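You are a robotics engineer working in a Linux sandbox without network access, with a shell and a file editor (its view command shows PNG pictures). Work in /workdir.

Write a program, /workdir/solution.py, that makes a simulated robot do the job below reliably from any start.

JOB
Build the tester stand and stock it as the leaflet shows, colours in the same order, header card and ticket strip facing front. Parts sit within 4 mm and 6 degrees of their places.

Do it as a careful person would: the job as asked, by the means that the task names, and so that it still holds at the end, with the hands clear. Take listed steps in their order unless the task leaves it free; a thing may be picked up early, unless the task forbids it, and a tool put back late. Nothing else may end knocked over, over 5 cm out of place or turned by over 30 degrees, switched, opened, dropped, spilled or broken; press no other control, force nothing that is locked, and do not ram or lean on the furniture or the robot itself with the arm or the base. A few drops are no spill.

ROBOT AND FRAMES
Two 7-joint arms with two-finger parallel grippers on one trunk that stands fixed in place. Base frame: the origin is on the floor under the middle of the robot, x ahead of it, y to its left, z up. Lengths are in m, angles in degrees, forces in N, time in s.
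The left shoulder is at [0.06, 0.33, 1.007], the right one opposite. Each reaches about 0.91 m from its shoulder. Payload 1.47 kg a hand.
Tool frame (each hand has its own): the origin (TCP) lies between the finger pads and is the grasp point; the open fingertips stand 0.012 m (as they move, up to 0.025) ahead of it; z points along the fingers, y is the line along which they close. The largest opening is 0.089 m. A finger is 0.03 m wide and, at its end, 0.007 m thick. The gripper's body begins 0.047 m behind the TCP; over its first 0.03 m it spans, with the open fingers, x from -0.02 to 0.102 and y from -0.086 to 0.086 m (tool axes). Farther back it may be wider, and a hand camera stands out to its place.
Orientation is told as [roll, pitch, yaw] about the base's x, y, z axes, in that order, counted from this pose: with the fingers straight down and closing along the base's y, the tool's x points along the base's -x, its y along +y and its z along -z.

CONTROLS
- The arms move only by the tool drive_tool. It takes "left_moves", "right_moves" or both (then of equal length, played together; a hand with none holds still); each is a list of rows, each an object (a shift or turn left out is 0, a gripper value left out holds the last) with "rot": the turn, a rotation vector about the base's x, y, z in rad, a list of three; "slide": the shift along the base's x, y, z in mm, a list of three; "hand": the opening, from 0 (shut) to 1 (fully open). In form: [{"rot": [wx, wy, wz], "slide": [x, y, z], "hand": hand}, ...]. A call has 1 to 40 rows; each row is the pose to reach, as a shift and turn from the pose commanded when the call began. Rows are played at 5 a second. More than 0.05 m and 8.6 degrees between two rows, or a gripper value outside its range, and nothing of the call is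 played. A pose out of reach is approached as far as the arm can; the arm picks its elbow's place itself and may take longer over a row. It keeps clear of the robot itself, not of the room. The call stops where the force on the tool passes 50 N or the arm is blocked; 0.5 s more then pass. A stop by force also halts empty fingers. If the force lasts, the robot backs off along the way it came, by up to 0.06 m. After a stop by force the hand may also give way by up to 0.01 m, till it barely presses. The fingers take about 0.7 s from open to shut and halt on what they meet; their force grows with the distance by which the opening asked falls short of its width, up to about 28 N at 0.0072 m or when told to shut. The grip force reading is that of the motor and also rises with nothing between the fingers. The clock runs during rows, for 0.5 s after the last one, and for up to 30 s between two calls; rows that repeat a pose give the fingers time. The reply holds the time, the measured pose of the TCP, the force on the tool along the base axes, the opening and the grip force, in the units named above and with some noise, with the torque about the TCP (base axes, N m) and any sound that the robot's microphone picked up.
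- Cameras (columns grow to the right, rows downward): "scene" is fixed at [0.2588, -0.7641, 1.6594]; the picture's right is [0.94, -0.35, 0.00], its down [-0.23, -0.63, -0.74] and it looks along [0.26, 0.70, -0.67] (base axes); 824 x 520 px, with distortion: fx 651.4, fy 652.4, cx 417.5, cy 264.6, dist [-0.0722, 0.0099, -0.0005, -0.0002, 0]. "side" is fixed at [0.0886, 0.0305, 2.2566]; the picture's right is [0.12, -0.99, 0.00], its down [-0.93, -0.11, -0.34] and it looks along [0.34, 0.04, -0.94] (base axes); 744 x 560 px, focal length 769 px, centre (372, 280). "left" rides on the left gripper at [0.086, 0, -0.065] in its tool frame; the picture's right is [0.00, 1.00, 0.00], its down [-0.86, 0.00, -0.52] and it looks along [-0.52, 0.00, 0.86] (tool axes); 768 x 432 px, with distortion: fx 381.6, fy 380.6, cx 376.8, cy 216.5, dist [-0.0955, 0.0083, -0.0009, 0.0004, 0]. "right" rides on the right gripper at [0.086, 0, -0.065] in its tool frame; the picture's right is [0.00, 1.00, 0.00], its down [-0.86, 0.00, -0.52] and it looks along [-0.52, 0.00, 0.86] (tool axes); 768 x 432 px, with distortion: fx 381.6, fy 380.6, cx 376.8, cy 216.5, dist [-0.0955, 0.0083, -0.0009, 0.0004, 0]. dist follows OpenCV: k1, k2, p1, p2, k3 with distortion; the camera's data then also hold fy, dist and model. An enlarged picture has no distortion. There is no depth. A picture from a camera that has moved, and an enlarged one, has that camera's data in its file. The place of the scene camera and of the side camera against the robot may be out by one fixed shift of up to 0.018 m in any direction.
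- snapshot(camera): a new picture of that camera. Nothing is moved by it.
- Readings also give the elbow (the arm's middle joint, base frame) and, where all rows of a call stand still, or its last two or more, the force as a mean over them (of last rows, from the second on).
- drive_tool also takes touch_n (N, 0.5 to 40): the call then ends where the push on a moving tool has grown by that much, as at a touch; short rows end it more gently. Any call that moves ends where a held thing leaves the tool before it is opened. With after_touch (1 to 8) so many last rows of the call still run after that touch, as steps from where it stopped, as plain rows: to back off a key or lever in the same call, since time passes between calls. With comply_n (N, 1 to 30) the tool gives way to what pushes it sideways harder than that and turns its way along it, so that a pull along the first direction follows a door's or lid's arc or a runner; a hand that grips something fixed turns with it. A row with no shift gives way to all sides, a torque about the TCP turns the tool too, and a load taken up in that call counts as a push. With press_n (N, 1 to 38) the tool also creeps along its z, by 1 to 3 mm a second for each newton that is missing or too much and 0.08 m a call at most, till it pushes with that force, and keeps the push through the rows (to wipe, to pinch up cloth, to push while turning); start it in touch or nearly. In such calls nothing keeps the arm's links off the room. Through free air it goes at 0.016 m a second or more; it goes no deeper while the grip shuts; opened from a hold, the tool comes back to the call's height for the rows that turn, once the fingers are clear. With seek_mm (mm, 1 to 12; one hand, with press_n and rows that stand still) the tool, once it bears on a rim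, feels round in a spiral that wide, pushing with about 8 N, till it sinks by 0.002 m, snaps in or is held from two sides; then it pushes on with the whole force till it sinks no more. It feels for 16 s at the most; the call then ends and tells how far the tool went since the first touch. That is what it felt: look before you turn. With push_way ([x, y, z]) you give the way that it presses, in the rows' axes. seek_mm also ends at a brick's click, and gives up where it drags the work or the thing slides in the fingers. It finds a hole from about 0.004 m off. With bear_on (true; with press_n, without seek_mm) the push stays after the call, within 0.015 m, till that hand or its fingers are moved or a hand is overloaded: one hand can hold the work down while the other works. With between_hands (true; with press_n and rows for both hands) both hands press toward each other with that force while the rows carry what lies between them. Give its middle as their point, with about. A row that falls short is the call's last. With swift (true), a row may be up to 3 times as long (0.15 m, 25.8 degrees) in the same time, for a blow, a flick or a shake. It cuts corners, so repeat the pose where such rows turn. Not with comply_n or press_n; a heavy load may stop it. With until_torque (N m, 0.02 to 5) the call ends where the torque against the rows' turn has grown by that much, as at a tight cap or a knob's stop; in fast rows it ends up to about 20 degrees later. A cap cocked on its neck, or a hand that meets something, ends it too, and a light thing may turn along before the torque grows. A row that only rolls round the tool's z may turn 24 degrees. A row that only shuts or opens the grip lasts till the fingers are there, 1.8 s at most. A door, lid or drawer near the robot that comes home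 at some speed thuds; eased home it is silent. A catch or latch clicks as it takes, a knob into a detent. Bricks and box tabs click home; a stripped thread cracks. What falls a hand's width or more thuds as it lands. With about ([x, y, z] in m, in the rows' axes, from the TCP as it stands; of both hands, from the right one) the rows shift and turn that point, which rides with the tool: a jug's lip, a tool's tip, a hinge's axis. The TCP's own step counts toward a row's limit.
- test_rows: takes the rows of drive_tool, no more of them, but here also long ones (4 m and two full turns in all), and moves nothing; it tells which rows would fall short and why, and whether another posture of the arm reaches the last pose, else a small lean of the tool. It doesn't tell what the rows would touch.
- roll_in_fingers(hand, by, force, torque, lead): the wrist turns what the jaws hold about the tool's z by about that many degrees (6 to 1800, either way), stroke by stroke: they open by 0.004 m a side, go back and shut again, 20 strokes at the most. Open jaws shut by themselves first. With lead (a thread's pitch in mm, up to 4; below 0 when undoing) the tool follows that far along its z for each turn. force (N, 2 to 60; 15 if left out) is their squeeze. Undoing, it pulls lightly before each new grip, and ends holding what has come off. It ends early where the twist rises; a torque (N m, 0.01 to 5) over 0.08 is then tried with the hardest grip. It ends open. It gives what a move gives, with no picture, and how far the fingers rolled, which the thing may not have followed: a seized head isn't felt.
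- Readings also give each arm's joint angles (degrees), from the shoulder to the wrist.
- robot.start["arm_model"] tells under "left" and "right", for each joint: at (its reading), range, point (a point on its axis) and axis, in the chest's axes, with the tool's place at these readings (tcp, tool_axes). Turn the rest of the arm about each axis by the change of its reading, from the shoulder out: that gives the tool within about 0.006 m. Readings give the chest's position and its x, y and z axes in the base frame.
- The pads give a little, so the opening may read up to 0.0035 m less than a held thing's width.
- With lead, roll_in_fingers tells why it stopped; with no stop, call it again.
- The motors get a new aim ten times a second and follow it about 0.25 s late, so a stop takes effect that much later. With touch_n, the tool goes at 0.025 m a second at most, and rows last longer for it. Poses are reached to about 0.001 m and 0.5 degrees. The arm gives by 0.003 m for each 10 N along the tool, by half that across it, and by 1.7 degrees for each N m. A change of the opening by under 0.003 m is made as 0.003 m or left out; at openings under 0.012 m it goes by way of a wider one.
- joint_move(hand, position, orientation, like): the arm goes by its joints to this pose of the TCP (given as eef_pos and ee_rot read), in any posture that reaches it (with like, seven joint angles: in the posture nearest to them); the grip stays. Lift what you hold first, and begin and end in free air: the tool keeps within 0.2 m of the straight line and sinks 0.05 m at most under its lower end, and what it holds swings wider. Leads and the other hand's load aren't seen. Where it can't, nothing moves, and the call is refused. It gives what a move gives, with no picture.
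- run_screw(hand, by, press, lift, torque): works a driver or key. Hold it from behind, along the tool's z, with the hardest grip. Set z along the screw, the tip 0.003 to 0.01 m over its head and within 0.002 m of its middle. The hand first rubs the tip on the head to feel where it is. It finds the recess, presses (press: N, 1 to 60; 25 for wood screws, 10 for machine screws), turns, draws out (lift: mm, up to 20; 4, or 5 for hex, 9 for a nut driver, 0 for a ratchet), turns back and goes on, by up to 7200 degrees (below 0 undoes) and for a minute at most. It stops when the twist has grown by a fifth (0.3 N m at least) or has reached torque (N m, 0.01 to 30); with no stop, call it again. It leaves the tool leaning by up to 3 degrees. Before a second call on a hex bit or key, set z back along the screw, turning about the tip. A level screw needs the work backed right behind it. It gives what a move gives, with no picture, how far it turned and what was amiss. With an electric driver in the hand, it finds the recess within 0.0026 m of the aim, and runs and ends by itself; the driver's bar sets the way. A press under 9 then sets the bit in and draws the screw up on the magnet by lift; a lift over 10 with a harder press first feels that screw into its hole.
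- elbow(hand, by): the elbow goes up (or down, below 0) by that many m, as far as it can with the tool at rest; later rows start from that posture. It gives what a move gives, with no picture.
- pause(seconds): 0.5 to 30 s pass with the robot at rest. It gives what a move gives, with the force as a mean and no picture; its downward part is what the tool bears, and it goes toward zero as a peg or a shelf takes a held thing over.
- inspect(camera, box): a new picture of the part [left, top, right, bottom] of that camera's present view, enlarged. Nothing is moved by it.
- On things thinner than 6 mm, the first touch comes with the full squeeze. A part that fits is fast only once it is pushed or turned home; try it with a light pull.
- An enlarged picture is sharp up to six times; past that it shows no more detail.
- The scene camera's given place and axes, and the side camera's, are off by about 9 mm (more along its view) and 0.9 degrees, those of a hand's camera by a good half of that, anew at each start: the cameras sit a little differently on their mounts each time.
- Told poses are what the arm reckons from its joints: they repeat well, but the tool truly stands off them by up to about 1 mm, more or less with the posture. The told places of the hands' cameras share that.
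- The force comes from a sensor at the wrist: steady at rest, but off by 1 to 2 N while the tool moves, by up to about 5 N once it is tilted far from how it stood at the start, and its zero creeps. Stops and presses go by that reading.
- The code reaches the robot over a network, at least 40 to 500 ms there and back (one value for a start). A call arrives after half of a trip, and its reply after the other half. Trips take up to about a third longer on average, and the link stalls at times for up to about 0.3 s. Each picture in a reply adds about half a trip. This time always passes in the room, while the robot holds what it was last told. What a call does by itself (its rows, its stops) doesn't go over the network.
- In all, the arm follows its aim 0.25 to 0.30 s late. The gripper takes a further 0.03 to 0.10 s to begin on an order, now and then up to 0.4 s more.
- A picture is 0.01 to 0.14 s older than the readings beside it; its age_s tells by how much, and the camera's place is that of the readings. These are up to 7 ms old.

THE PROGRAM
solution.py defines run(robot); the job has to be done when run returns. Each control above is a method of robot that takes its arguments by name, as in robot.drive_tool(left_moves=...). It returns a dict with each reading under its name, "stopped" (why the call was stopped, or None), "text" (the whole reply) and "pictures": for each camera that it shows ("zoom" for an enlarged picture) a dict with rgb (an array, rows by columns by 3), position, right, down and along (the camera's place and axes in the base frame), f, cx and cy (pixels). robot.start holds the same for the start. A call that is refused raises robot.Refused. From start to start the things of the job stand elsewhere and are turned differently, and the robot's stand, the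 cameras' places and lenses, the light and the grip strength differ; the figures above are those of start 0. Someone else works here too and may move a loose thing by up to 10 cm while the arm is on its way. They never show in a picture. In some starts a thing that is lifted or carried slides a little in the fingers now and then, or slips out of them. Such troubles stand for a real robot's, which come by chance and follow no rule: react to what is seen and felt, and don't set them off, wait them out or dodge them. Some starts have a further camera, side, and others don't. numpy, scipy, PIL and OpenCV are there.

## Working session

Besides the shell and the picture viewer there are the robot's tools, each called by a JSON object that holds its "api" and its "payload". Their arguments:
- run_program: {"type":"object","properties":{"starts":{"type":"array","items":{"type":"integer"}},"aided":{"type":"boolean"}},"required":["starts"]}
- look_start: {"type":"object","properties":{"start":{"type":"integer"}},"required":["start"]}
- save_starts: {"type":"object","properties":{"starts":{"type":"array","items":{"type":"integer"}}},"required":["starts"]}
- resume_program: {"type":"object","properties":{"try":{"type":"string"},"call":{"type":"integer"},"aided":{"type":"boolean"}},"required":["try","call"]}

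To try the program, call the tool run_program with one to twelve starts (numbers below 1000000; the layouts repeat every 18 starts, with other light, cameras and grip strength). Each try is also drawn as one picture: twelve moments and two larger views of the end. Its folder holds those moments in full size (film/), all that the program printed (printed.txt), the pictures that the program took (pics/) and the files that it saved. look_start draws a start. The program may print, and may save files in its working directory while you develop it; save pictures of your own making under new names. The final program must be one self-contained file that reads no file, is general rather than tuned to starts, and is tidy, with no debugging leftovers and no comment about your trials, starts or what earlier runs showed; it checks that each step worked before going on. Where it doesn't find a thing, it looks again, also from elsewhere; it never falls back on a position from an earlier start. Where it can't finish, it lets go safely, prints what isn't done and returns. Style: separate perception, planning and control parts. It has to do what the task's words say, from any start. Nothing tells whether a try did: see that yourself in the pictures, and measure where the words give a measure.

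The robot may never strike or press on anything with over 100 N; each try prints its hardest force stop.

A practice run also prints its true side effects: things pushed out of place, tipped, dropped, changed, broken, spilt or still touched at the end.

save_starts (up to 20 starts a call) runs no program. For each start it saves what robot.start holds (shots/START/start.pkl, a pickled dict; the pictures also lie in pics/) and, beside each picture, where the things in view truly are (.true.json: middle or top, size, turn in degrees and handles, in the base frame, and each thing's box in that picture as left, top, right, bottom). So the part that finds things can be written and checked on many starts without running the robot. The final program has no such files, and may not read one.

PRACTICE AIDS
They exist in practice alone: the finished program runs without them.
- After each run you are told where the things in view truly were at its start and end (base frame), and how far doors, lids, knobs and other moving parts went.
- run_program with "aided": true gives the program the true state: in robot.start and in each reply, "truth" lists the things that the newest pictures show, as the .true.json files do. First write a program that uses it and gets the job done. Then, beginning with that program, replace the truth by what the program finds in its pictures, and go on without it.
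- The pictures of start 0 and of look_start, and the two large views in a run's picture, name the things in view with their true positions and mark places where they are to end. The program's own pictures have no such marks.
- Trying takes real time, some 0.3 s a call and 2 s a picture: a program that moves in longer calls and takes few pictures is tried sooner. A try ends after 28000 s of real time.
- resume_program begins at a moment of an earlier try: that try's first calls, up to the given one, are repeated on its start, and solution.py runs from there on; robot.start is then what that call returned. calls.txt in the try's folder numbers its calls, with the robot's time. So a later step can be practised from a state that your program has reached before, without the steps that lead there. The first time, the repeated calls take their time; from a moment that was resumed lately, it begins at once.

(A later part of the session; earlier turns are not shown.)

```bash
cd /workdir && cat src/50_control.py src/55_moving.py
```

```text
# ======================================================================================
# Control: the arms, the grippers and their cameras
# ======================================================================================

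TOUCH = 4.5


class Trouble(Exception):
    """A step did not work."""


class Arm:
    """One arm: its readings, the pose last commanded (aim), what it holds and its camera."""

    def __init__(self, rig, side):
        self.rig, self.side, self.sign = rig, side, 1 if side == "left" else -1
        self.shoulder = np.array([60.0, 330.0 * self.sign, 1007.0])
        self.aim, self.readings_in_aim = self.pose, 1
        self.held, self.in_hand, self.hold, self.held_width = None, None, None, 0.0
        self.mount, self.white = np.eye(4), None
        self.lens = View(rig.readings["pictures"][side])
        self.camera = inverse(self.pose) @ self.lens.told

    def reading(self, name):
        return self.rig.readings[f"{self.side}_{name}"]

    @property
    def pose(self):
        rotation = Rotation.from_euler("xyz", self.reading("ee_rot"), degrees=True).as_matrix()
        return frame(rotation @ FINGERS_DOWN, 1000 * np.array(self.reading("eef_pos")))

    @property
    def opening(self):
        return 1000 * self.reading("width")

    def body(self):
        return Body(self.side + " hand", gripper_shape(round(self.opening)), self.pose)

    def winding(self):
        """How far the wrist is wound, with the sign that its last joint shows near the stop."""
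        joint = self.reading("joint angles")[6] * self.sign
        return joint + wrap(winding(self.shoulder, self.aim) - joint)

    def note_hold(self, part):
        """From now on the part moves with the hand (None: nothing does)."""
        self.held, self.in_hand = part, None if part is None else inverse(self.pose) @ part.pose

    def take(self, body, hold, width):
        """Shut the fingers on a body of this width."""
        self.grip(0)
        drawn_aside = np.linalg.norm((self.pose - self.aim)[:2, 3])
        if not -3.6 < self.opening - width < 3.0 or self.opening < 1 or drawn_aside > 5:
            raise Trouble(f"the {body.name} was missed")
        self.note_hold(body)
        self.hold, self.held_width = hold, self.opening

    def let_go(self, spare):
        self.note_hold(None)
        self.grip(self.opening + spare)

    def check_hold(self, stopped=None):
        if self.held is not None and (self.opening < self.held_width - 2 or "left the tool" in (stopped or "")):
            name = self.held.name
            self.note_hold(None)
            raise Trouble(f"the {name} slipped out of the fingers")

    def _row(self, pose, opening):
        row = {"slide": (pose[:3, 3] - self.aim[:3, 3]).tolist(), "rot": rotvec_between(self.aim, pose).tolist()}
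        if opening is not None:
            row["hand"] = float(np.clip(opening / FULL_OPENING, 0, 1))
        return row

    def play(self, poses, opening=None, leeway=0.0, **options):
        """Run through these poses, one a row, to within the leeway of the last.
        Returns why it was stopped early, or None."""
        goal, stopped, short = poses[-1], None, False
        while poses and not stopped and not short:
            count = 1
            while count < min(len(poses), 40) and angle_between(self.aim, poses[count]) < 170:
                count += 1
            batch, poses = poses[:count], poses[count:]
            rows = {self.side + "_moves": [self._row(pose, opening) for pose in batch]}
            stopped = self.rig.call("drive_tool", **rows, **options)["stopped"]
            pressed, resting = "press_n" in options, batch[-1] is self.aim
            off_aim = distance(self.pose, batch[-1]) > 5 or angle_between(self.pose, batch[-1]) > 3
            short = off_aim and not (stopped or pressed or resting)
            if stopped and "touch_n" in options:
                self.aim, self.readings_in_aim = nearest_on([self.aim] + batch, self.pose), 2
            elif stopped or short or pressed:
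                self.aim, self.readings_in_aim = self.pose, 1
            else:
                self.aim = batch[-1]
        if self.held is not None:
            self.held.pose = self.pose @ self.in_hand
        for arm in self.rig.arms:
            arm.check_hold(stopped if arm is self else None)
        if short and distance(self.pose, goal) >= leeway:
            raise Trouble(f"the {self.side} arm fell short")
        return stopped

    def line_to(self, *goals, step=40.0):
        poses, start, wound = [], self.aim, self.winding()
        for goal in goals:
            leg, wound = path(self.shoulder, start, goal, wound, step)
            poses, start = poses + leg, goal
        return poses + [start]

    def move(self, *goals, opening=None, step=40.0):
        """Go through free air, in straight lines, to each of the goals. A wide open hand is out to look, and
        may stop a little short. The joints stick a little, so the tool scatters round the commanded pose;
        the mean of the readings keeps the aim true to that."""
        looking = self.held is None and (opening or self.opening) > FULL_OPENING - 3
        stopped = self.play(self.line_to(*goals, step=step), opening, leeway=30 * looking)
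        if stopped:
            raise Trouble(f"the {self.side} arm was stopped: {stopped}")
        self.readings_in_aim = min(self.readings_in_aim + 1, 8)
        self.aim = between(self.aim, self.pose, 1 / self.readings_in_aim)

    def feel_to(self, *goals, force=TOUCH, step=5.0):
        """Go slowly to each of the goals; returns whether a touch ended the move."""
        return bool(self.play(self.line_to(*goals, step=step), touch_n=force))

    def grip(self, opening):
        self.play([self.aim], opening)

    def aim_at(self, points, pad):
        return self.look(self.box_round(points, pad))

    def box_round(self, points, pad):
        """The part of the camera's view (left, top, right, bottom) that shows the points and a pad (mm) round them."""
        self.lens.pose = self.pose @ self.camera @ self.mount
        pixels, pad = self.lens.project(points), pad * self.lens.scale_at(points).mean()
        return np.clip([pixels.min(0) - pad, pixels.max(0) + pad], 0, self.lens.size).ravel()

    def look(self, box=None):
        """A picture of the hand's camera, or an enlarged part of its view."""
        if box is None:
            picture = self.rig.call("snapshot", camera=self.side)["pictures"][self.side]
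        else:
            picture = self.rig.call("inspect", camera=self.side, box=[int(edge) for edge in box])["pictures"]["zoom"]
        view = View(picture, self.mount, self.white)
        view.blockers = [arm.body() for arm in self.rig.arms]
        return view


class Rig:
    """The robot with its latest readings."""

    def __init__(self, robot):
        self.robot, self.readings = robot, robot.start
        self.arms = self.left, self.right = Arm(self, "left"), Arm(self, "right")

    def other(self, arm):
        return self.right if arm is self.left else self.left

    def holder(self):
        return next((arm for arm in self.arms if arm.held is not None), None)

    def call(self, control, **arguments):
        try:
            reply = getattr(self.robot, control)(**arguments)
        except self.robot.Refused as refusal:
            raise Trouble(f"{control} was refused: {refusal}") from refusal
        if "left_eef_pos" in reply:
            self.readings = reply
        return reply




def overview(y, x=560):
    """High over the table, with the camera looking about straight down."""
    return tool_pose((x, y, 1080), 180, -40)


class Mover:
    """Moves the arms round everything that is known."""

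    def __init__(self, rig, scene):
        self.rig, self.scene = rig, scene

    def travel(self, arm, goal, opening=None):
        load = [hand_at(max(arm.opening, opening or 0))]
        load += [arm.held.at(arm.in_hand)] if arm.held else []
        waypoints = route(arm, goal, load, self.scene.obstacles(arm.held) + [self.rig.other(arm).body()], self.scene.table)
        if waypoints is None:
            raise Trouble(f"there is no free way for the {arm.side} hand")
        if opening is not None and opening > arm.opening + 3 and len(waypoints) > 1:
            arm.move(waypoints.pop(0))
        arm.move(*waypoints, opening=opening)

    def park(self, arm, beyond=0.0):
        """Take the hand out to its own side, well beyond this y."""
        y = arm.sign * np.clip(arm.sign * beyond + 260, 380, 620)
        if arm.held:
            goal = tool_pose((450, y, 980), swing_and_yaw(arm.aim)[1])
            if distance(arm.aim, goal) > 5:
                self.travel(arm, goal if strain(arm.shoulder, goal) < 1 else tool_pose(goal[:3, 3], -90 * arm.sign))
        elif distance(arm.aim, overview(y)) > 5:
            self.travel(arm, overview(y), FULL_OPENING)

    def make_room(self, arm, place):
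        """Get the other hand out of the way if it is near this place or beyond it."""
        other = self.rig.other(arm)
        if other.sign * (other.aim[1, 3] - place[1]) < 200:
            self.park(other, place[1])

    def withdraw(self, arm):
        """Lift the hand gently out of whatever it is at."""
        if arm.held is None and 1 < arm.opening < 75 and arm.reading("gripper_force") > 5:
            arm.grip(arm.opening + 10)
        load = [hand_at(arm.opening)] + ([arm.held.at(arm.in_hand)] if arm.held else [])
        for _ in range(4):
            if clearance(load, arm.aim, self.scene.obstacles(arm.held), self.scene.table + 60) >= MARGIN:
                return
            arm.feel_to(within_reach(arm.shoulder, raised(arm.aim, 35), FULL_STRETCH), force=12)

    def get_clear(self):
        """Lift both hands and take them out to their sides. One may have to go before the other can."""
        for last in (False, True):
            for arm in sorted(self.rig.arms, key=lambda arm: -arm.sign * arm.aim[1, 3]):
                try:
                    self.withdraw(arm)
                    self.park(arm)
                except Trouble:
                    if last:
                        raise
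```

```bash
cd /workdir && cat src/58_looking.py; cat src/38_scene.py
```

```text
# ======================================================================================
# Looking about
# ======================================================================================

class Lookout:
    """Takes the cameras to where they are needed and keeps the scene up to date."""

    def __init__(self, rig, scene, mover):
        self.rig, self.scene, self.mover = rig, scene, mover
        self.survey_views, self.surveyed = {}, None

    def free_arm(self, place):
        return min((arm for arm in self.rig.arms if arm.held is None), key=lambda arm: -arm.sign * place[1])

    def survey(self):
        """Find the plinth and all parts, calibrate the cameras on them and read the leaflet."""
        scene, arms = self.scene, self.rig.arms
        scene.plinth.pose, scene.parts = None, []
        views = self.survey_views = {arm: [] for arm in arms}
        for arm in sorted(arms, key=lambda arm: -abs(arm.pose[1, 3])):
            arm.move(overview(380 * arm.sign), opening=FULL_OPENING)
            views[arm].append(arm.look())
        for arm in arms:
            arm.move(overview(130 * arm.sign))
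            views[arm].append(arm.look())
            arm.white = white_of(np.concatenate([view.rgb for view in views[arm]]))
            for view in views[arm]:
                view.white = arm.white
            if scene.plinth.pose is None:
                self.find_plinth(arm, views[arm])
            for yaw in (-90 * arm.sign, 90 * arm.sign, 15 * arm.sign):
                arm.move(vantage(arm.shoulder, scene.plinth.middle(), yaw, 20, 330))
                views[arm].append(arm.look())
            arm.move(overview(380 * arm.sign))
        self.calibrate(level_known=False)
        self.surveyed = scene.plinth.pose
        scene.parts = parts_in_order(self.read_leaflet())
        seek_lost(scene, sum(views.values(), []))
        if scene.lost():
            self.search_table()
        self.place_trays()

    def place_trays(self):
        if any(self.scene.named(name).pose is None for name in [*IN_PARTS_TRAY, "ticket strip"]):
            raise Trouble("the trays' parts were not all found")
        self.scene.note_trays()

    def find_plinth(self, arm, views):
        for pose in (overview(0), overview(130 * arm.sign, 420), overview(-130 * arm.sign), None):
            found, merit = Search(views).find(self.scene.plinth, UPRIGHT, TABLE_LEVELS, TABLE_AREA)
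            if merit > FOUND:
                self.scene.plinth.pose = flat(*found[:3, 3], yaw_of(found))
                return
            if pose is not None:
                arm.move(pose)
                views.append(arm.look())
        raise Trouble("the plinth was not found")

    def calibrate(self, level_known):
        if not calibrate(self.scene, list(self.survey_views.values()), level_known):
            raise Trouble("the cameras do not agree on the plinth")
        self.note_mounts()

    def note_mounts(self):
        for arm, views in self.survey_views.items():
            arm.mount = inverse(views[0].told) @ views[0].pose

    def calibrate_at(self, level):
        """Calibrate again now that the table's height is known. The plinth may have been moved since the survey."""
        scene, views, now = self.scene, sum(self.survey_views.values(), []), self.scene.plinth.pose
        try:
            scene.plinth.pose = flat(*self.surveyed[:2, 3], level, yaw_of(self.surveyed))
            self.calibrate(level_known=True)
            self.place_trays()
            for part in filter(stands_up, scene.loose()):
                part.pose, _ = stood_on_rest(scene, part, part.pose, Search(views, scene.obstacles(part)))
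            fit_mounts(scene, list(self.survey_views.values()), 0, scene.loose(), (3, 2, 1.5))
            self.note_mounts()
            self.place_trays()
        finally:
            scene.plinth.pose = flat(*now[:2, 3], level, yaw_of(now))
        self.survey_views = {}

    def read_leaflet(self):
        arm, plinth = self.rig.right, self.scene.plinth.middle()
        for aside, lean in itertools.product((-150, -250, -50, 50), (45, 55)):
            target = (TABLE_AREA[1, 0] - 30, plinth[1] + aside, self.scene.table + LEAFLET_DOT_HEIGHT)
            arm.move(vantage(arm.shoulder, np.array(target), -20, lean, 350))
            colours = self.scene.note_leaflet(arm.look())
            if colours:
                self.mover.park(arm)
                return colours
        raise Trouble("the leaflet could not be read")

    def look_round(self, place, away=330):
        """Views of a place from three sides."""
        arm, views = self.free_arm(place), []
        self.mover.make_room(arm, place - (0, 100 * arm.sign, 0))
        poses = vantages(self.scene, arm, np.asarray(place, float), 25, away)
        for share in (0.1, 0.5, 0.9) if poses else ():
            self.mover.travel(arm, poses[int(share * len(poses))], FULL_OPENING)
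            views.append(arm.look())
        return views

    def search_table(self):
        """Look over the whole table for what is lost, and then closely at what turns up."""
        views, lost = [], self.scene.lost()
        for side, places in ((1, (420, 250, 80)), (-1, (-420, -250, -80))):
            arm = self.free_arm((0, side))
            self.mover.make_room(arm, (0, places[-1] if arm.sign == side else places[0]))
            for x, y in [(600, y) for y in places] + [(410, y) for y in places[::-1]]:
                if strain(arm.shoulder, overview(y, x)) < np.inf:
                    self.mover.travel(arm, overview(y, x), FULL_OPENING)
                    views.append(arm.look())
        seek_lost(self.scene, views, fallen=True)
        for part in lost:
            if part.pose is not None:
                self.revise(part.middle())

    def revise(self, place):
        """Look round a place, and find anew whatever is not where it was thought to be."""
        scene, views = self.scene, self.look_round(place)
        if not views:
            return
        if np.linalg.norm(scene.plinth.middle() - place) < 200:
            seek_stand(scene, views)
        for tray in scene.fixtures.values():
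            if tray.shape.colour and np.linalg.norm(tray.middle() - place) < 260:
                refit_tray(scene, tray, views)
        held = [arm.held for arm in self.rig.arms]
        for part in scene.loose():
            near = part not in held and np.abs(part.middle() - place).max() < 190
            if near and Search(views, scene.obstacles(part)).coverage(part) > 0.8 and not confirm(scene, part, views, SURE):
                part.pose = None
        seek_lost(scene, views, np.clip(place[:2] + [[-230], [230]], *TABLE_AREA), fallen=True)

    def find_again(self, body):
        """Look for a thing near where it was last, then closely where it turns up, else everywhere."""
        place = None if body.pose is None else body.middle()
        if place is not None:
            if body not in self.scene.stand():
                body.pose = None
            place[2] = self.scene.table + 30
            self.revise(place)
            if body.pose is not None and np.linalg.norm((body.middle() - place)[:2]) > 70:
                self.revise(body.middle())
        if self.scene.lost():
            self.search_table()

    def read_print(self, part):
        """Turn a plate's pose so that the printed face is its front, with the print the right way up.
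        One that lies on its print is taken to have fallen the shortest way."""
        scene, middle = self.scene, part.middle()
        arm, others = self.free_arm(middle), scene.obstacles(part)
        self.mover.make_room(arm, middle)
        points = carry(part.pose, part.shape.skin[part.shape.colour][:, 0])

        def merit(pose):
            eye = carry(pose, CAMERA_PLACE)
            return abs(unit(eye - middle) @ part.pose[:3, 1]) * unhidden(eye, points, others).mean()

        for pose in sorted(vantages(scene, arm, middle, 45, 290), key=merit, reverse=True)[:3]:
            self.mover.travel(arm, pose, FULL_OPENING)
            view = arm.aim_at(part.corners(), 25)
            if not confirm(scene, part, [view]):
                raise Trouble(f"the {part.name} is not where it was")
            front, ink, height = ink_on(part, view, others)
            if not PLAIN < ink < PRINTED:
                _, about_z, _, about_y = half_turns(part.shape, True)
                part.pose = part.pose if front == (ink >= PRINTED) else part.pose @ about_z
                if ink >= PRINTED and height < 0.46:
                    part.pose = part.pose @ about_y
                elif ink <= PLAIN and part.stood is not None and not stands_up(part):
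                    part.pose = min(part.pose, part.pose @ about_y, key=lambda pose: angle_between(part.stood, pose))
                return
        raise Trouble(f"the print on the {part.name} could not be made out")

    def views_on(self, arm, part):
        """What the cameras of both hands see of a part and its place."""
        points = np.vstack([part.corners(), carry(self.scene.place_of(part), part.shape.corners)])
        return [arm.look(), self.rig.other(arm).aim_at(points, 45)]

    def gauge(self, arm, part, thorough=False):
        """Measure the part in the hand against the stand."""
        scene, views, pads = self.scene, self.views_on(arm, part), arm.pose @ shift(z=PAD_MIDDLE)
        part.pose = arm.pose @ squared_up(arm.in_hand, arm.hold, PAD_MIDDLE)
        if thorough:
            seek_in_hand(scene, part, views, pads)
        shares = refit_stand(scene, views, (8, 5, 3, 1.5, 1) if thorough else (3, 1.5, 1), part, pads)
        arm.note_hold(part)
        on_stand = np.mean([shares[body.name] for body in scene.framework()])
        if not thorough and min(shares[part.name], on_stand) < 0.45:
            self.gauge(arm, part, thorough=True)
        elif on_stand < 0.3:
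            raise Trouble("the stand is not where it was")

    def gauge_in_air(self, giver, part):
        """Measure a part that one hand holds out to the other."""
        views = [giver.look(), self.rig.other(giver).look()]
        seek_in_hand(self.scene, part, views, giver.pose @ shift(z=PAD_MIDDLE))
        giver.note_hold(part)

    def check_seat(self, arm, part):
        """Measure a part that was let go on the stand."""
        scene, views = self.scene, self.views_on(arm, part)
        refit_stand(scene, views, (4, 2, 1))
        if not settled(scene, part, views, STILL_THERE if part.shape.barrels else SEATED):
            raise Trouble(f"the {part.name} is not seen in its place")

    def faults(self):
        """Look over the stand; returns the parts in its frame that are not seen in their places."""
        scene = self.scene
        views = self.look_round(carry(scene.plinth.pose, (0, -10, 60)))
        if not views or not seek_stand(scene, views):
            raise Trouble("the stand could not be looked over")
        shown = [part for part in scene.built
                 if part not in scene.framework() and Search(views, scene.obstacles(part)).coverage(part) > 0.3]
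        return [part for part in shown if not (settled(scene, part, views, FOUND) and scene.is_home(part))]


# ======================================================================================
# Perception: what is known of the table
# ======================================================================================

TABLE_AREA = np.array([(200, -680), (880, 720)])
TABLE_LEVELS = (725, 755)
GLIMPSED, STILL_THERE, FOUND, SEATED, SURE = 0.28, 0.42, 0.6, 0.75, 0.85
PLAIN, PRINTED = 0.01, 0.03
IN_PARTS_TRAY = {"low shelf": (0, 0), "high shelf": (0, 72), "header card": (0, 163)}


class Scene:
    """The plinth, the parts (a part's pose is None while it is lost) and the trays and leaflet round them."""

    def __init__(self):
        self.plinth = Body("plinth", plinth_shape(), None)
        self.parts, self.built, self.fixtures = [], [], {}

    @property
    def table(self):
        return self.plinth.pose[2, 3]

    def named(self, name):
        return next(part for part in self.parts if part.name == name)

    def stand(self):
        return [self.plinth] + self.built

    def framework(self):
        """The plinth with the riser, sides and shelves, as far as they are built."""
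        return self.stand()[:6]

    def things(self, *without):
        return all_but(without, [self.plinth, *self.parts])

    def loose(self):
        return self.things(*self.stand())

    def lost(self):
        return [part for part in self.parts if part.pose is None]

    def obstacles(self, *without):
        return all_but(without, [self.plinth, *self.parts, *self.fixtures.values()])

    def place_of(self, part):
        """Where the part belongs, given how the parts that guide it really stand."""
        place = self.plinth.pose @ part.seat
        anchors = [(self.named(name), point) for name, point in part.anchors]
        if not anchors or any(guide not in self.built for guide, _ in anchors):
            return place
        drawn = carry(self.plinth.pose, [point for _, point in anchors])
        real = np.array([carry(guide.pose @ inverse(guide.seat), point) for guide, point in anchors])
        angle = np.cross(unit(drawn[-1] - drawn[0]), unit(real[-1] - real[0]))[2]
        return twisted(place, (real - drawn).mean(0) * (1, 1, 0), angle * Z, drawn.mean(0))

    def release_of(self, part):
        """Where the part is to be let go."""
        return self.place_of(part) if part.poise is None else self.place_of(part) @ part.poise

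    def is_home(self, part):
        """Whether the part sits in its place, well within the job's tolerances. One that tips may yet lean there."""
        off = inverse(self.plinth.pose @ part.seat) @ part.pose
        spin = 0 if part.shape.barrels else abs(wrap(yaw_of(off), 360 / len(part.turns)))
        point, most_tilt = (np.zeros(3), 12) if part.tips else (part.shape.middle, 4.5)
        return np.linalg.norm(carry(off, point) - point) < 3.3 and tilt_of(off) < most_tilt and spin < 4.5

    def shift_stand(self, pose):
        """Put the plinth at this pose, with all that is built on it."""
        motion = pose @ inverse(self.plinth.pose)
        for body in self.stand():
            body.pose = motion @ body.pose

    def note_trays(self):
        """Place the trays by the parts that they hold."""
        guesses = []
        for name, offset in IN_PARTS_TRAY.items():
            pose = facing_robot(self.named(name).pose) @ shift(*np.negative(offset))
            guesses.append((pose[0, 3], pose[1, 3], yaw_of(pose)))
        x, y, yaw = np.median(guesses, 0)
        self.fixtures["parts tray"] = Body("parts tray", parts_tray_shape(), flat(x, y, self.table, yaw))
        strip = facing_robot(self.named("ticket strip").pose)
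        self.fixtures["stock tray"] = Body("stock tray", stock_tray_shape(), flat(*strip[:2, 3], self.table, yaw_of(strip)))

    def note_leaflet(self, view):
        """The stock's colours from left to right, if this view shows the leaflet's plan."""
        for colours, pixels in rows_of_dots(view, self.things()):
            dots = view.on_level(pixels, self.table + LEAFLET_DOT_HEIGHT)
            along = (dots[-1] - dots[0]) / 4
            if abs(np.linalg.norm(along) - LEAFLET_DOT_PITCH) < 1.5:
                pose = flat(*dots.mean(0), np.degrees(np.arctan2(along[1], along[0])))
                self.fixtures["leaflet"] = Body("leaflet", leaflet_shape(), pose)
                return colours
        return None


def all_but(without, bodies):
    """Those of the bodies whose places are known, less some."""
    names = {body.name for body in without if body is not None}
    return [body for body in bodies if body.pose is not None and body.name not in names]


def facing_robot(pose):
    """The pose, or the same turned half round: whichever has its front (-y) toward the robot."""
    return pose if pose[0, 1] > 0 else pose @ turn(Z, 180)


def misfit(part, place):
    """How far the part's corners are from where they would be at this place."""
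    return carry(part.pose, part.shape.corners) - carry(place, part.shape.corners)


def stands_up(part):
    return tilt_of(part.pose) < 25
```

View /workdir/runs/037_start769665/film.png

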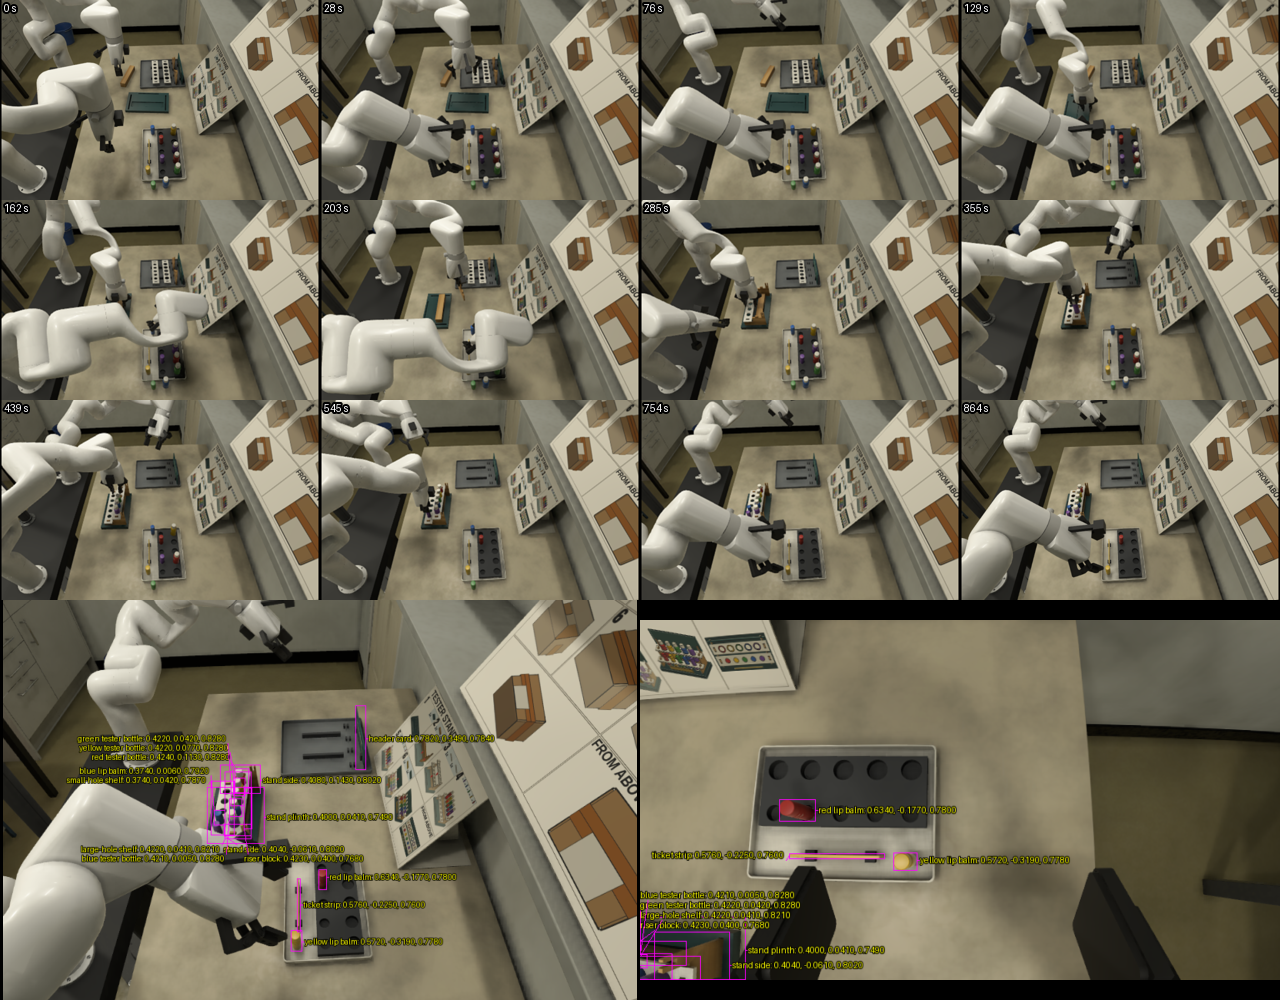

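```bash
cd /workdir && awk '$2>540 && $2<600' runs/037_start769665/calls.txt | tr '\n' ';'; echo; ls runs/037_start769665/pics | grep png | tail -110 | head -50 | tr '\n' ' '; cat src/45_routes.py
```

```text
301 541.8 s drive_tool;302 542.9 s drive_tool;303 544.8 s drive_tool;304 545.0 s snapshot;305 545.3 s inspect;306 547.3 s drive_tool;307 549.8 s drive_tool;308 550.0 s snapshot;309 551.4 s drive_tool;310 553.5 s drive_tool;311 555.2 s drive_tool;312 555.4 s snapshot;313 557.0 s drive_tool;314 558.9 s drive_tool;315 562.1 s drive_tool;316 562.4 s snapshot;317 562.6 s inspect;318 564.8 s drive_tool;319 569.3 s drive_tool;320 569.4 s snapshot;321 569.7 s inspect;322 571.1 s drive_tool;323 575.9 s drive_tool;324 577.0 s drive_tool;325 578.9 s drive_tool;326 579.1 s snapshot;327 579.3 s inspect;328 581.5 s drive_tool;329 585.3 s drive_tool;330 585.5 s snapshot;331 586.8 s drive_tool;332 588.9 s drive_tool;333 590.8 s drive_tool;334 590.9 s snapshot;335 592.2 s drive_tool;336 594.1 s drive_tool;337 597.4 s drive_tool;
311_zoom.png 314_right.png 315_zoom.png 320_right.png 321_zoom.png 325_right.png 329_right.png 333_right.png 334_zoom.png 337_right.png 338_zoom.png 344_right.png 345_zoom.png 348_right.png 352_right.png 356_right.png 357_zoom.png 360_right.png 361_zoom.png 367_right.png 368_zoom.png 371_right.png 375_right.png 385_right.png 387_right.png 389_right.png 392_left.png 394_left.png 396_left.png 398_left.png 400_left.png 403_left.png 405_right.png 407_right.png 409_right.png 411_right.png 413_right.png 415_right.png 419_left.png 421_left.png 423_left.png 425_left.png 427_left.png 429_left.png 431_right.png 433_right.png 436_right.png 438_right.png 440_right.png 442_right.png def within_reach(shoulder, pose, limit=FULL_STRETCH - 6):
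    """The pose, drawn level toward the shoulder as far as the arm needs."""
    inward = unit((shoulder - pose[:3, 3]) * (1, 1, 0))
    for _ in range(80):
        if stretch(shoulder, pose) <= limit:
            break
        pose = shift(*3 * inward) @ pose
    return pose


def strain(shoulder, *poses):
    """0 where the arm is at ease in all these poses, more near its limits, infinite beyond them."""
    stretched = max(stretch(shoulder, pose) for pose in poses)
    wound = max(abs(winding(shoulder, pose)) for pose in poses)
    folded = min(np.linalg.norm((pose[:3, 3] - 247 * pose[:3, 2] - shoulder)[:2]) for pose in poses)
    if stretched > FULL_STRETCH or wound > FULL_WINDING or folded < 140:
        return np.inf
    return max(0.0, stretched - EASY_STRETCH) / 10 + max(0.0, wound - 145) / 10


def clearance(load, pose, obstacles, table, enough=MARGIN):
    """The least gap of the load (bodies given in the tool's frame) when the tool is at this pose."""
    bodies = [body.at(pose @ body.pose) for body in load]
    return min(min(body.gap_to(obstacles, enough), body.corners()[:, 2].min() - table) for body in bodies)


def hand_at(opening):
    return Body("hand", gripper_shape(round(opening)), np.eye(4))


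def route(arm, goal, load, obstacles, table):
    """Waypoints to the goal: a straight line if that is free, else up, across and down. Far moves
    pass above the height of the stock, in case some of it has been moved."""
    def gap(start, end, wound, floor=table):
        poses, wound = path(arm.shoulder, start, end, wound, 20.0)
        return min(clearance(load, pose, obstacles, floor) for pose in poses), wound

    floor = table + (CRUISE - MARGIN) * (np.linalg.norm((goal - arm.aim)[:2, 3]) > 50)
    ends = [clearance(load, pose, obstacles, table) for pose in (arm.aim, goal)]
    if gap(arm.aim, goal, arm.winding(), floor)[0] >= MARGIN:
        return [goal]
    for height in np.arange(min(arm.aim[2, 3], goal[2, 3]) + 15, 1150, 15):
        up, down = (within_reach(arm.shoulder, shift(z=max(0, height - pose[2, 3])) @ pose) for pose in (arm.aim, goal))
        crossing, wound = gap(up, down, path(arm.shoulder, arm.aim, up, arm.winding(), 20.0)[1], floor)
        if (crossing >= MARGIN and gap(arm.aim, up, arm.winding())[0] >= min(ends[0] - 4, 4)
                and gap(down, goal, wound)[0] >= min(ends[1] - 1, 4)):
            return [up, down, goal]
    return None


def vantages(scene, arm, target, lean, away):
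    """The poses from which the arm's camera can look at the target, in their order round it."""
    poses = [vantage(arm.shoulder, target, yaw, lean, away) for yaw in range(0, 360, 15)]
    poses = [pose for pose in poses if strain(arm.shoulder, pose) < 1
             and clearance([hand_at(FULL_OPENING)], pose, scene.obstacles(), scene.table, 40) >= 40]
    return sorted(poses, key=lambda pose: winding(arm.shoulder, pose))


@dataclass
class Grasp:
    """Which arm takes a part how; pose is the part's, among those that look alike, and
    approach is the tool's pose in the part's frame while the fingers are still open."""

    arm: object
    pose: np.ndarray
    grip: Grip
    approach: np.ndarray
    opening: float = 0.0


def approaches(pose, grip):
    """The hold itself and, for a plate that leans, the hold set upright: shutting the fingers then rights the plate."""
    lean = np.degrees(np.arcsin(np.clip((pose @ grip.hold)[2, 1], -1, 1)))
    if grip.width > 8 or abs(lean) < 3:
        return [grip.hold]
    return [grip.hold, grip.hold @ shift(z=PAD_MIDDLE) @ turn(X, np.clip(lean, -10, 10)) @ shift(z=-PAD_MIDDLE)]


def roomiest(scene, part, options):
    """Of these (cost, grasp), the one that is best when the room for the fingers counts too."""
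    best, best_cost, obstacles = None, np.inf, scene.obstacles(part)
    for cost, grasp in sorted(options, key=lambda option: option[0]):
        if cost >= best_cost:
            break
        deepest, width = grasp.pose @ grasp.approach, grasp.grip.width
        tool = raised(deepest, grasp.grip.slack)
        for spare in (14, 8) if clearance([hand_at(width)], tool, obstacles, -np.inf, 1) > 0.3 else ():
            opening = min(width + spare, FULL_OPENING)
            hand = [hand_at(opening)]
            below = clearance([hand_at(width + spare / 2)], tool, [], scene.table, 1)
            gap = min(clearance(hand, raised(tool, up), obstacles, -np.inf, 8) for up in (0, 20, 45))
            total = cost + (8 - gap) / 2 + (14 - spare) / 4 - clearance(hand, deepest, obstacles, scene.table, 0)
            if min(gap, below) > 0.3 and total < best_cost:
                best, best_cost = replace(grasp, opening=opening), total
    return best


def placing_cost(scene, part, grip, arm):
    """A grip's cost, with that of reaching the stand with it and of the stand's being in the hand's way."""
    if lean_of(grip.hold) > MOST_LEAN:
        return grip.cost
    tool = scene.release_of(part) @ grip.hold
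    room = clearance([hand_at(grip.width + 4)], tool, scene.stand(), scene.table, 1)
    return grip.cost + strain(arm.shoulder, tool) + max(0.0, 1 - room)


def nudge_after(misses):
    """How far to aim aside, along and across a part that has caught on its guides: on a widening spiral."""
    step = misses % 12
    return 0.42 * np.sqrt(step) * np.array([np.cos(0.74 + 2.4 * step), np.sin(0.74 + 2.4 * step)])


def release_spare(scene, arm):
    """How much wider the fingers open to let go, given the room beside them."""
    return 8 if clearance([hand_at(arm.opening + 8)], arm.pose, scene.stand(), scene.table, 1) > 0 else 4


def on_top_edge(scene, part, arm, lean):
    """The pose in which the shut fingertips meet the top edge of a plate that leans back by so much in its slot.
    The hand keeps to the front, clear of the shelf."""
    tips = scene.place_of(part) @ shift(0, lean - 4, part.shape.sizes[2]) @ turn(X, 9)
    poses = [tips @ tool_pose((0, 0, fingertip_reach(0)), yaw) for yaw in (0, 180)]
    return min(poses, key=lambda pose: strain(arm.shoulder, pose))


def staleness(part, arm, tool):
    """The cost of a grasp like those that have been begun twice or more on the part where it is now."""
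    tools = [grasp.pose @ grasp.approach for grasp in part.tried if grasp.arm is arm]
    return 8 * max(0, sum(distance(tool, other) < 20 and angle_between(tool, other) < 25 for other in tools) - 1)


def choose_grasp(scene, part, arms):
    """The grasp that suits both where the part is and where it goes; None if there is none."""
    options = []
    for grip, arm in itertools.product([*part.grips, *part.rescues], arms):
        poses = [part.pose @ turn(Z, angle) for angle in part.turns]
        poses = [pose for pose in poses if lean_of(pose @ grip.hold) < MOST_LEAN]
        cost = placing_cost(scene, part, grip, arm) if poses else np.inf
        for pose in poses:
            for rank, approach in enumerate(approaches(pose, grip)):
                tool = pose @ approach
                effort = rank + strain(arm.shoulder, tool, raised(tool, STRAIGHT_IN)) + (lean_of(tool) / 20) ** 2 / 2
                effort += abs(winding(arm.shoulder, tool) - winding(arm.shoulder, scene.release_of(part) @ grip.hold)) / 300
                effort += abs(pose[1, 3] - arm.shoulder[1]) / 200 + staleness(part, arm, tool)
                options.append((cost + effort, Grasp(arm, pose, grip, approach)))
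    return roomiest(scene, part, options)


def choose_meeting(scene, giver, taker):
    """How the taker can grip what the giver holds from a side at right angles to the giver's: the part's pose
    in the giver's hand (among those that look alike), its pose in the air and the grip. None if it can't."""
    part, options = giver.held, []
    beside = [(380, scene.plinth.pose[1, 3] + giver.sign * y, scene.table + z)
              for y, z in ((230, 170), (-230, 170), (0, 290))]
    for grip in part.grips:
        cost = placing_cost(scene, part, grip, taker)
        for angle in part.turns:
            in_hand = giver.in_hand @ turn(Z, angle)
            giving, taking = in_hand[2, :3], grip.hold[:3, 2]
            if abs(giving @ taking) > 0.4:
                continue
            up, across = -unit(giving + taking), giver.sign * unit(taking - giving)
            held_out = frame(np.array([np.cross(across, up), across, up])) @ shift(*-part.shape.middle)
            for (rank, place), heading in itertools.product(enumerate(beside), (0, 25, -25)):
                pose = flat(*place, heading) @ held_out
                effort = (strain(giver.shoulder, pose @ inverse(in_hand))
                          + strain(taker.shoulder, pose @ grip.hold, pose @ grip.hold @ STAND_OFF))
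                options.append((cost + effort + rank / 2 + abs(heading) / 25, in_hand, pose, grip))
    for cost, in_hand, pose, grip in sorted(options, key=lambda option: option[0]):
        if cost == np.inf:
            break
        giving = hand_at(min(giver.opening + 14, FULL_OPENING)).at(pose @ inverse(in_hand))
        taking = [hand_at(min(grip.width + 20, FULL_OPENING)).at(pose @ grip.hold @ back) for back in (np.eye(4), STAND_OFF)]
        if (min(hand.gap_to([giving], 6) for hand in taking) >= 6
                and clearance([giving, *taking, part.at(pose)], np.eye(4), scene.obstacles(part), scene.table, 30) >= 30):
            return in_hand, pose, grip
    return None


def choose_post(scene, watcher, part, place, tool):
    """A pose from which the free hand's camera sees a part at this place, with the other hand at this pose.
    It should show the part's foot, from another side than the other camera, and a plate's face."""
    low = part.shape.wires[part.shape.wires[:, 2] < 15]
    points, target = carry(place, low[::max(1, len(low) // 60)]), place[:3, 3]
    blockers = scene.obstacles(part) + [hand_at(20).at(tool)]
    sight = unit(target - carry(tool, CAMERA_PLACE))

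    def merit(post):
        eye = carry(post, CAMERA_PLACE)
        view = unit(target - eye)
        centred = view @ (post @ turn(Y, -SIGHT_ANGLE))[:3, 2] > np.cos(np.radians(15))
        apart = watcher.sign * (post[1, 3] - target[1]) > 170 and post[0, 3] > 220
        if not centred or not apart or clearance([hand_at(FULL_OPENING)], post, blockers, scene.table, 50) < 50:
            return -np.inf
        facing = min(abs(view @ tool[:3, 1]), 0.4) if part.shape.stands_on_edge else 0.0
        return (unhidden(eye, points, blockers).mean() * (1 + 3 * facing) + np.linalg.norm(np.cross(view, sight))
                - 0.1 * strain(watcher.shoulder, post) + 0.15 * (post is watcher.aim))

    posts = [vantage(watcher.shoulder, target, -watcher.sign * yaw, lean, away)
             for yaw, lean, away in itertools.product(range(60, 141, 10), (45, 55, 65), (370, 430))]
    return max([watcher.aim] + posts, key=merit)


def choose_spot(scene, arm):
    """The tool's pose that puts its part on the nearest free spot of the table, on the side of it that is
    away from the hand; None if there is none."""
    part, along_fingers = arm.held, arm.in_hand[2, :3]
    foot = np.eye(3)[np.abs(along_fingers).argmax()]
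    foot = part.pose[:3, :3] @ (np.sign(foot @ along_fingers) * foot)
    resting = frame(Rotation.align_vectors(-Z, foot)[0].as_matrix() @ part.pose[:3, :3])
    height = scene.table - part.at(resting).corners()[:, 2].min()
    load = [hand_at(min(arm.opening + 14, FULL_OPENING)), part.at(arm.in_hand)]
    places = sorted(itertools.product(range(290, 640, 35), range(-480, 481, 40)),
                    key=lambda place: np.linalg.norm(place - part.pose[:2, 3]))
    for (x, y), angle in itertools.product(places, (0, 45, -45, 90, -90)):
        tool = flat(x, y, height, angle) @ resting @ inverse(arm.in_hand)
        if strain(arm.shoulder, tool) < 1 and clearance(load, tool, scene.obstacles(part), -np.inf, 40) >= 40:
            return tool
    return None


def choose_site(scene):
    """Where to build: in front of the gap between the trays, facing the robot, in reach of both arms."""
    middle = np.mean([scene.fixtures[name].pose[1, 3] for name in ("parts tray", "stock tray")])
    wish = np.array([430, np.clip(middle, -60, 90)])
    sites = [flat(x, y, scene.table, -90) for x in (430, 400) for y in range(-60, 91, 10)]

    def merit(site):
        room = scene.plinth.at(site).gap_to(scene.obstacles(scene.plinth), 50)
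        return room - 0.1 * np.linalg.norm(site[:2, 3] - wish)

    return max(sites, key=merit)


def slide_poses(start, goal, sweep):
    """Upright poses a short row apart from start to goal, turning by sweep on the way."""
    count = int(max(1, np.ceil(distance(start, goal) / 12), np.ceil(abs(sweep) / 4)))
    return [flat(*(start[:3, 3] + share * (goal[:3, 3] - start[:3, 3])), yaw_of(start) + share * sweep)
            for share in np.arange(1, count + 1) / count]


def plinth_holds():
    """Pinches between the riser's recess and the plinth's back or front: (hold, width, cost)."""
    for (y, width, cost), x, yaw in itertools.product(((54.9, 30.4, 0), (-32.9, 74.2, 3)), (0, -35, 35, -68, 68), (0, 180)):
        if cost == 0 or abs(x) < 40:
            yield tool_pose((x, y, 13 + fingertip_reach(width)), yaw), width, cost + abs(x) / 50


def choose_drag(scene, site, arms):
    """The arm, hold, width and plinth poses that slide the plinth to the site, turning it at a free spot."""
    start, obstacles = scene.plinth.pose, scene.obstacles(scene.plinth)
    now = scene.plinth.gap_to(obstacles, 10)
    spots_to_turn = [site] + [flat(x, start[1, 3] + aside, scene.table, 0)
                              for x in (430, 390, 350) for aside in (0, -40, 40, -80, 80)]
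    shortest = wrap(yaw_of(site) - yaw_of(start))
    sweeps = shortest, shortest - np.copysign(360, shortest)
    best, best_cost = None, np.inf
    for (rank, spot), sweep in itertools.product(enumerate(spots_to_turn), sweeps):
        if rank / 5 + abs(sweep) / 90 >= best_cost:
            continue
        before, after = flat(*spot[:3, 3], yaw_of(start)), flat(*spot[:3, 3], yaw_of(site))
        poses = slide_poses(start, before, 0) + slide_poses(before, after, sweep) + slide_poses(after, site, 0)
        gaps = [scene.plinth.at(pose).gap_to(obstacles, 12) for pose in poses[::2]]
        if min(gaps) < min(now - 1, 3):
            continue
        for arm, (hold, width, cost) in itertools.product(arms, plinth_holds()):
            tools = [pose @ hold for pose in [start] + poses[::3] + [site]]
            wound = np.degrees(np.unwrap(np.radians([winding(arm.shoulder, tool) for tool in tools])))
            cost += rank / 5 + abs(sweep) / 90 + (12 - min(gaps)) / 3 + strain(arm.shoulder, *tools)
            if cost < best_cost and np.abs(wound).max() < FULL_WINDING:
                if min(clearance([hand_at(width + 14)], tool, obstacles, scene.table, 6) for tool in tools) >= 6:
                    best, best_cost = (arm, hold, width, poses), cost
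    return best
```

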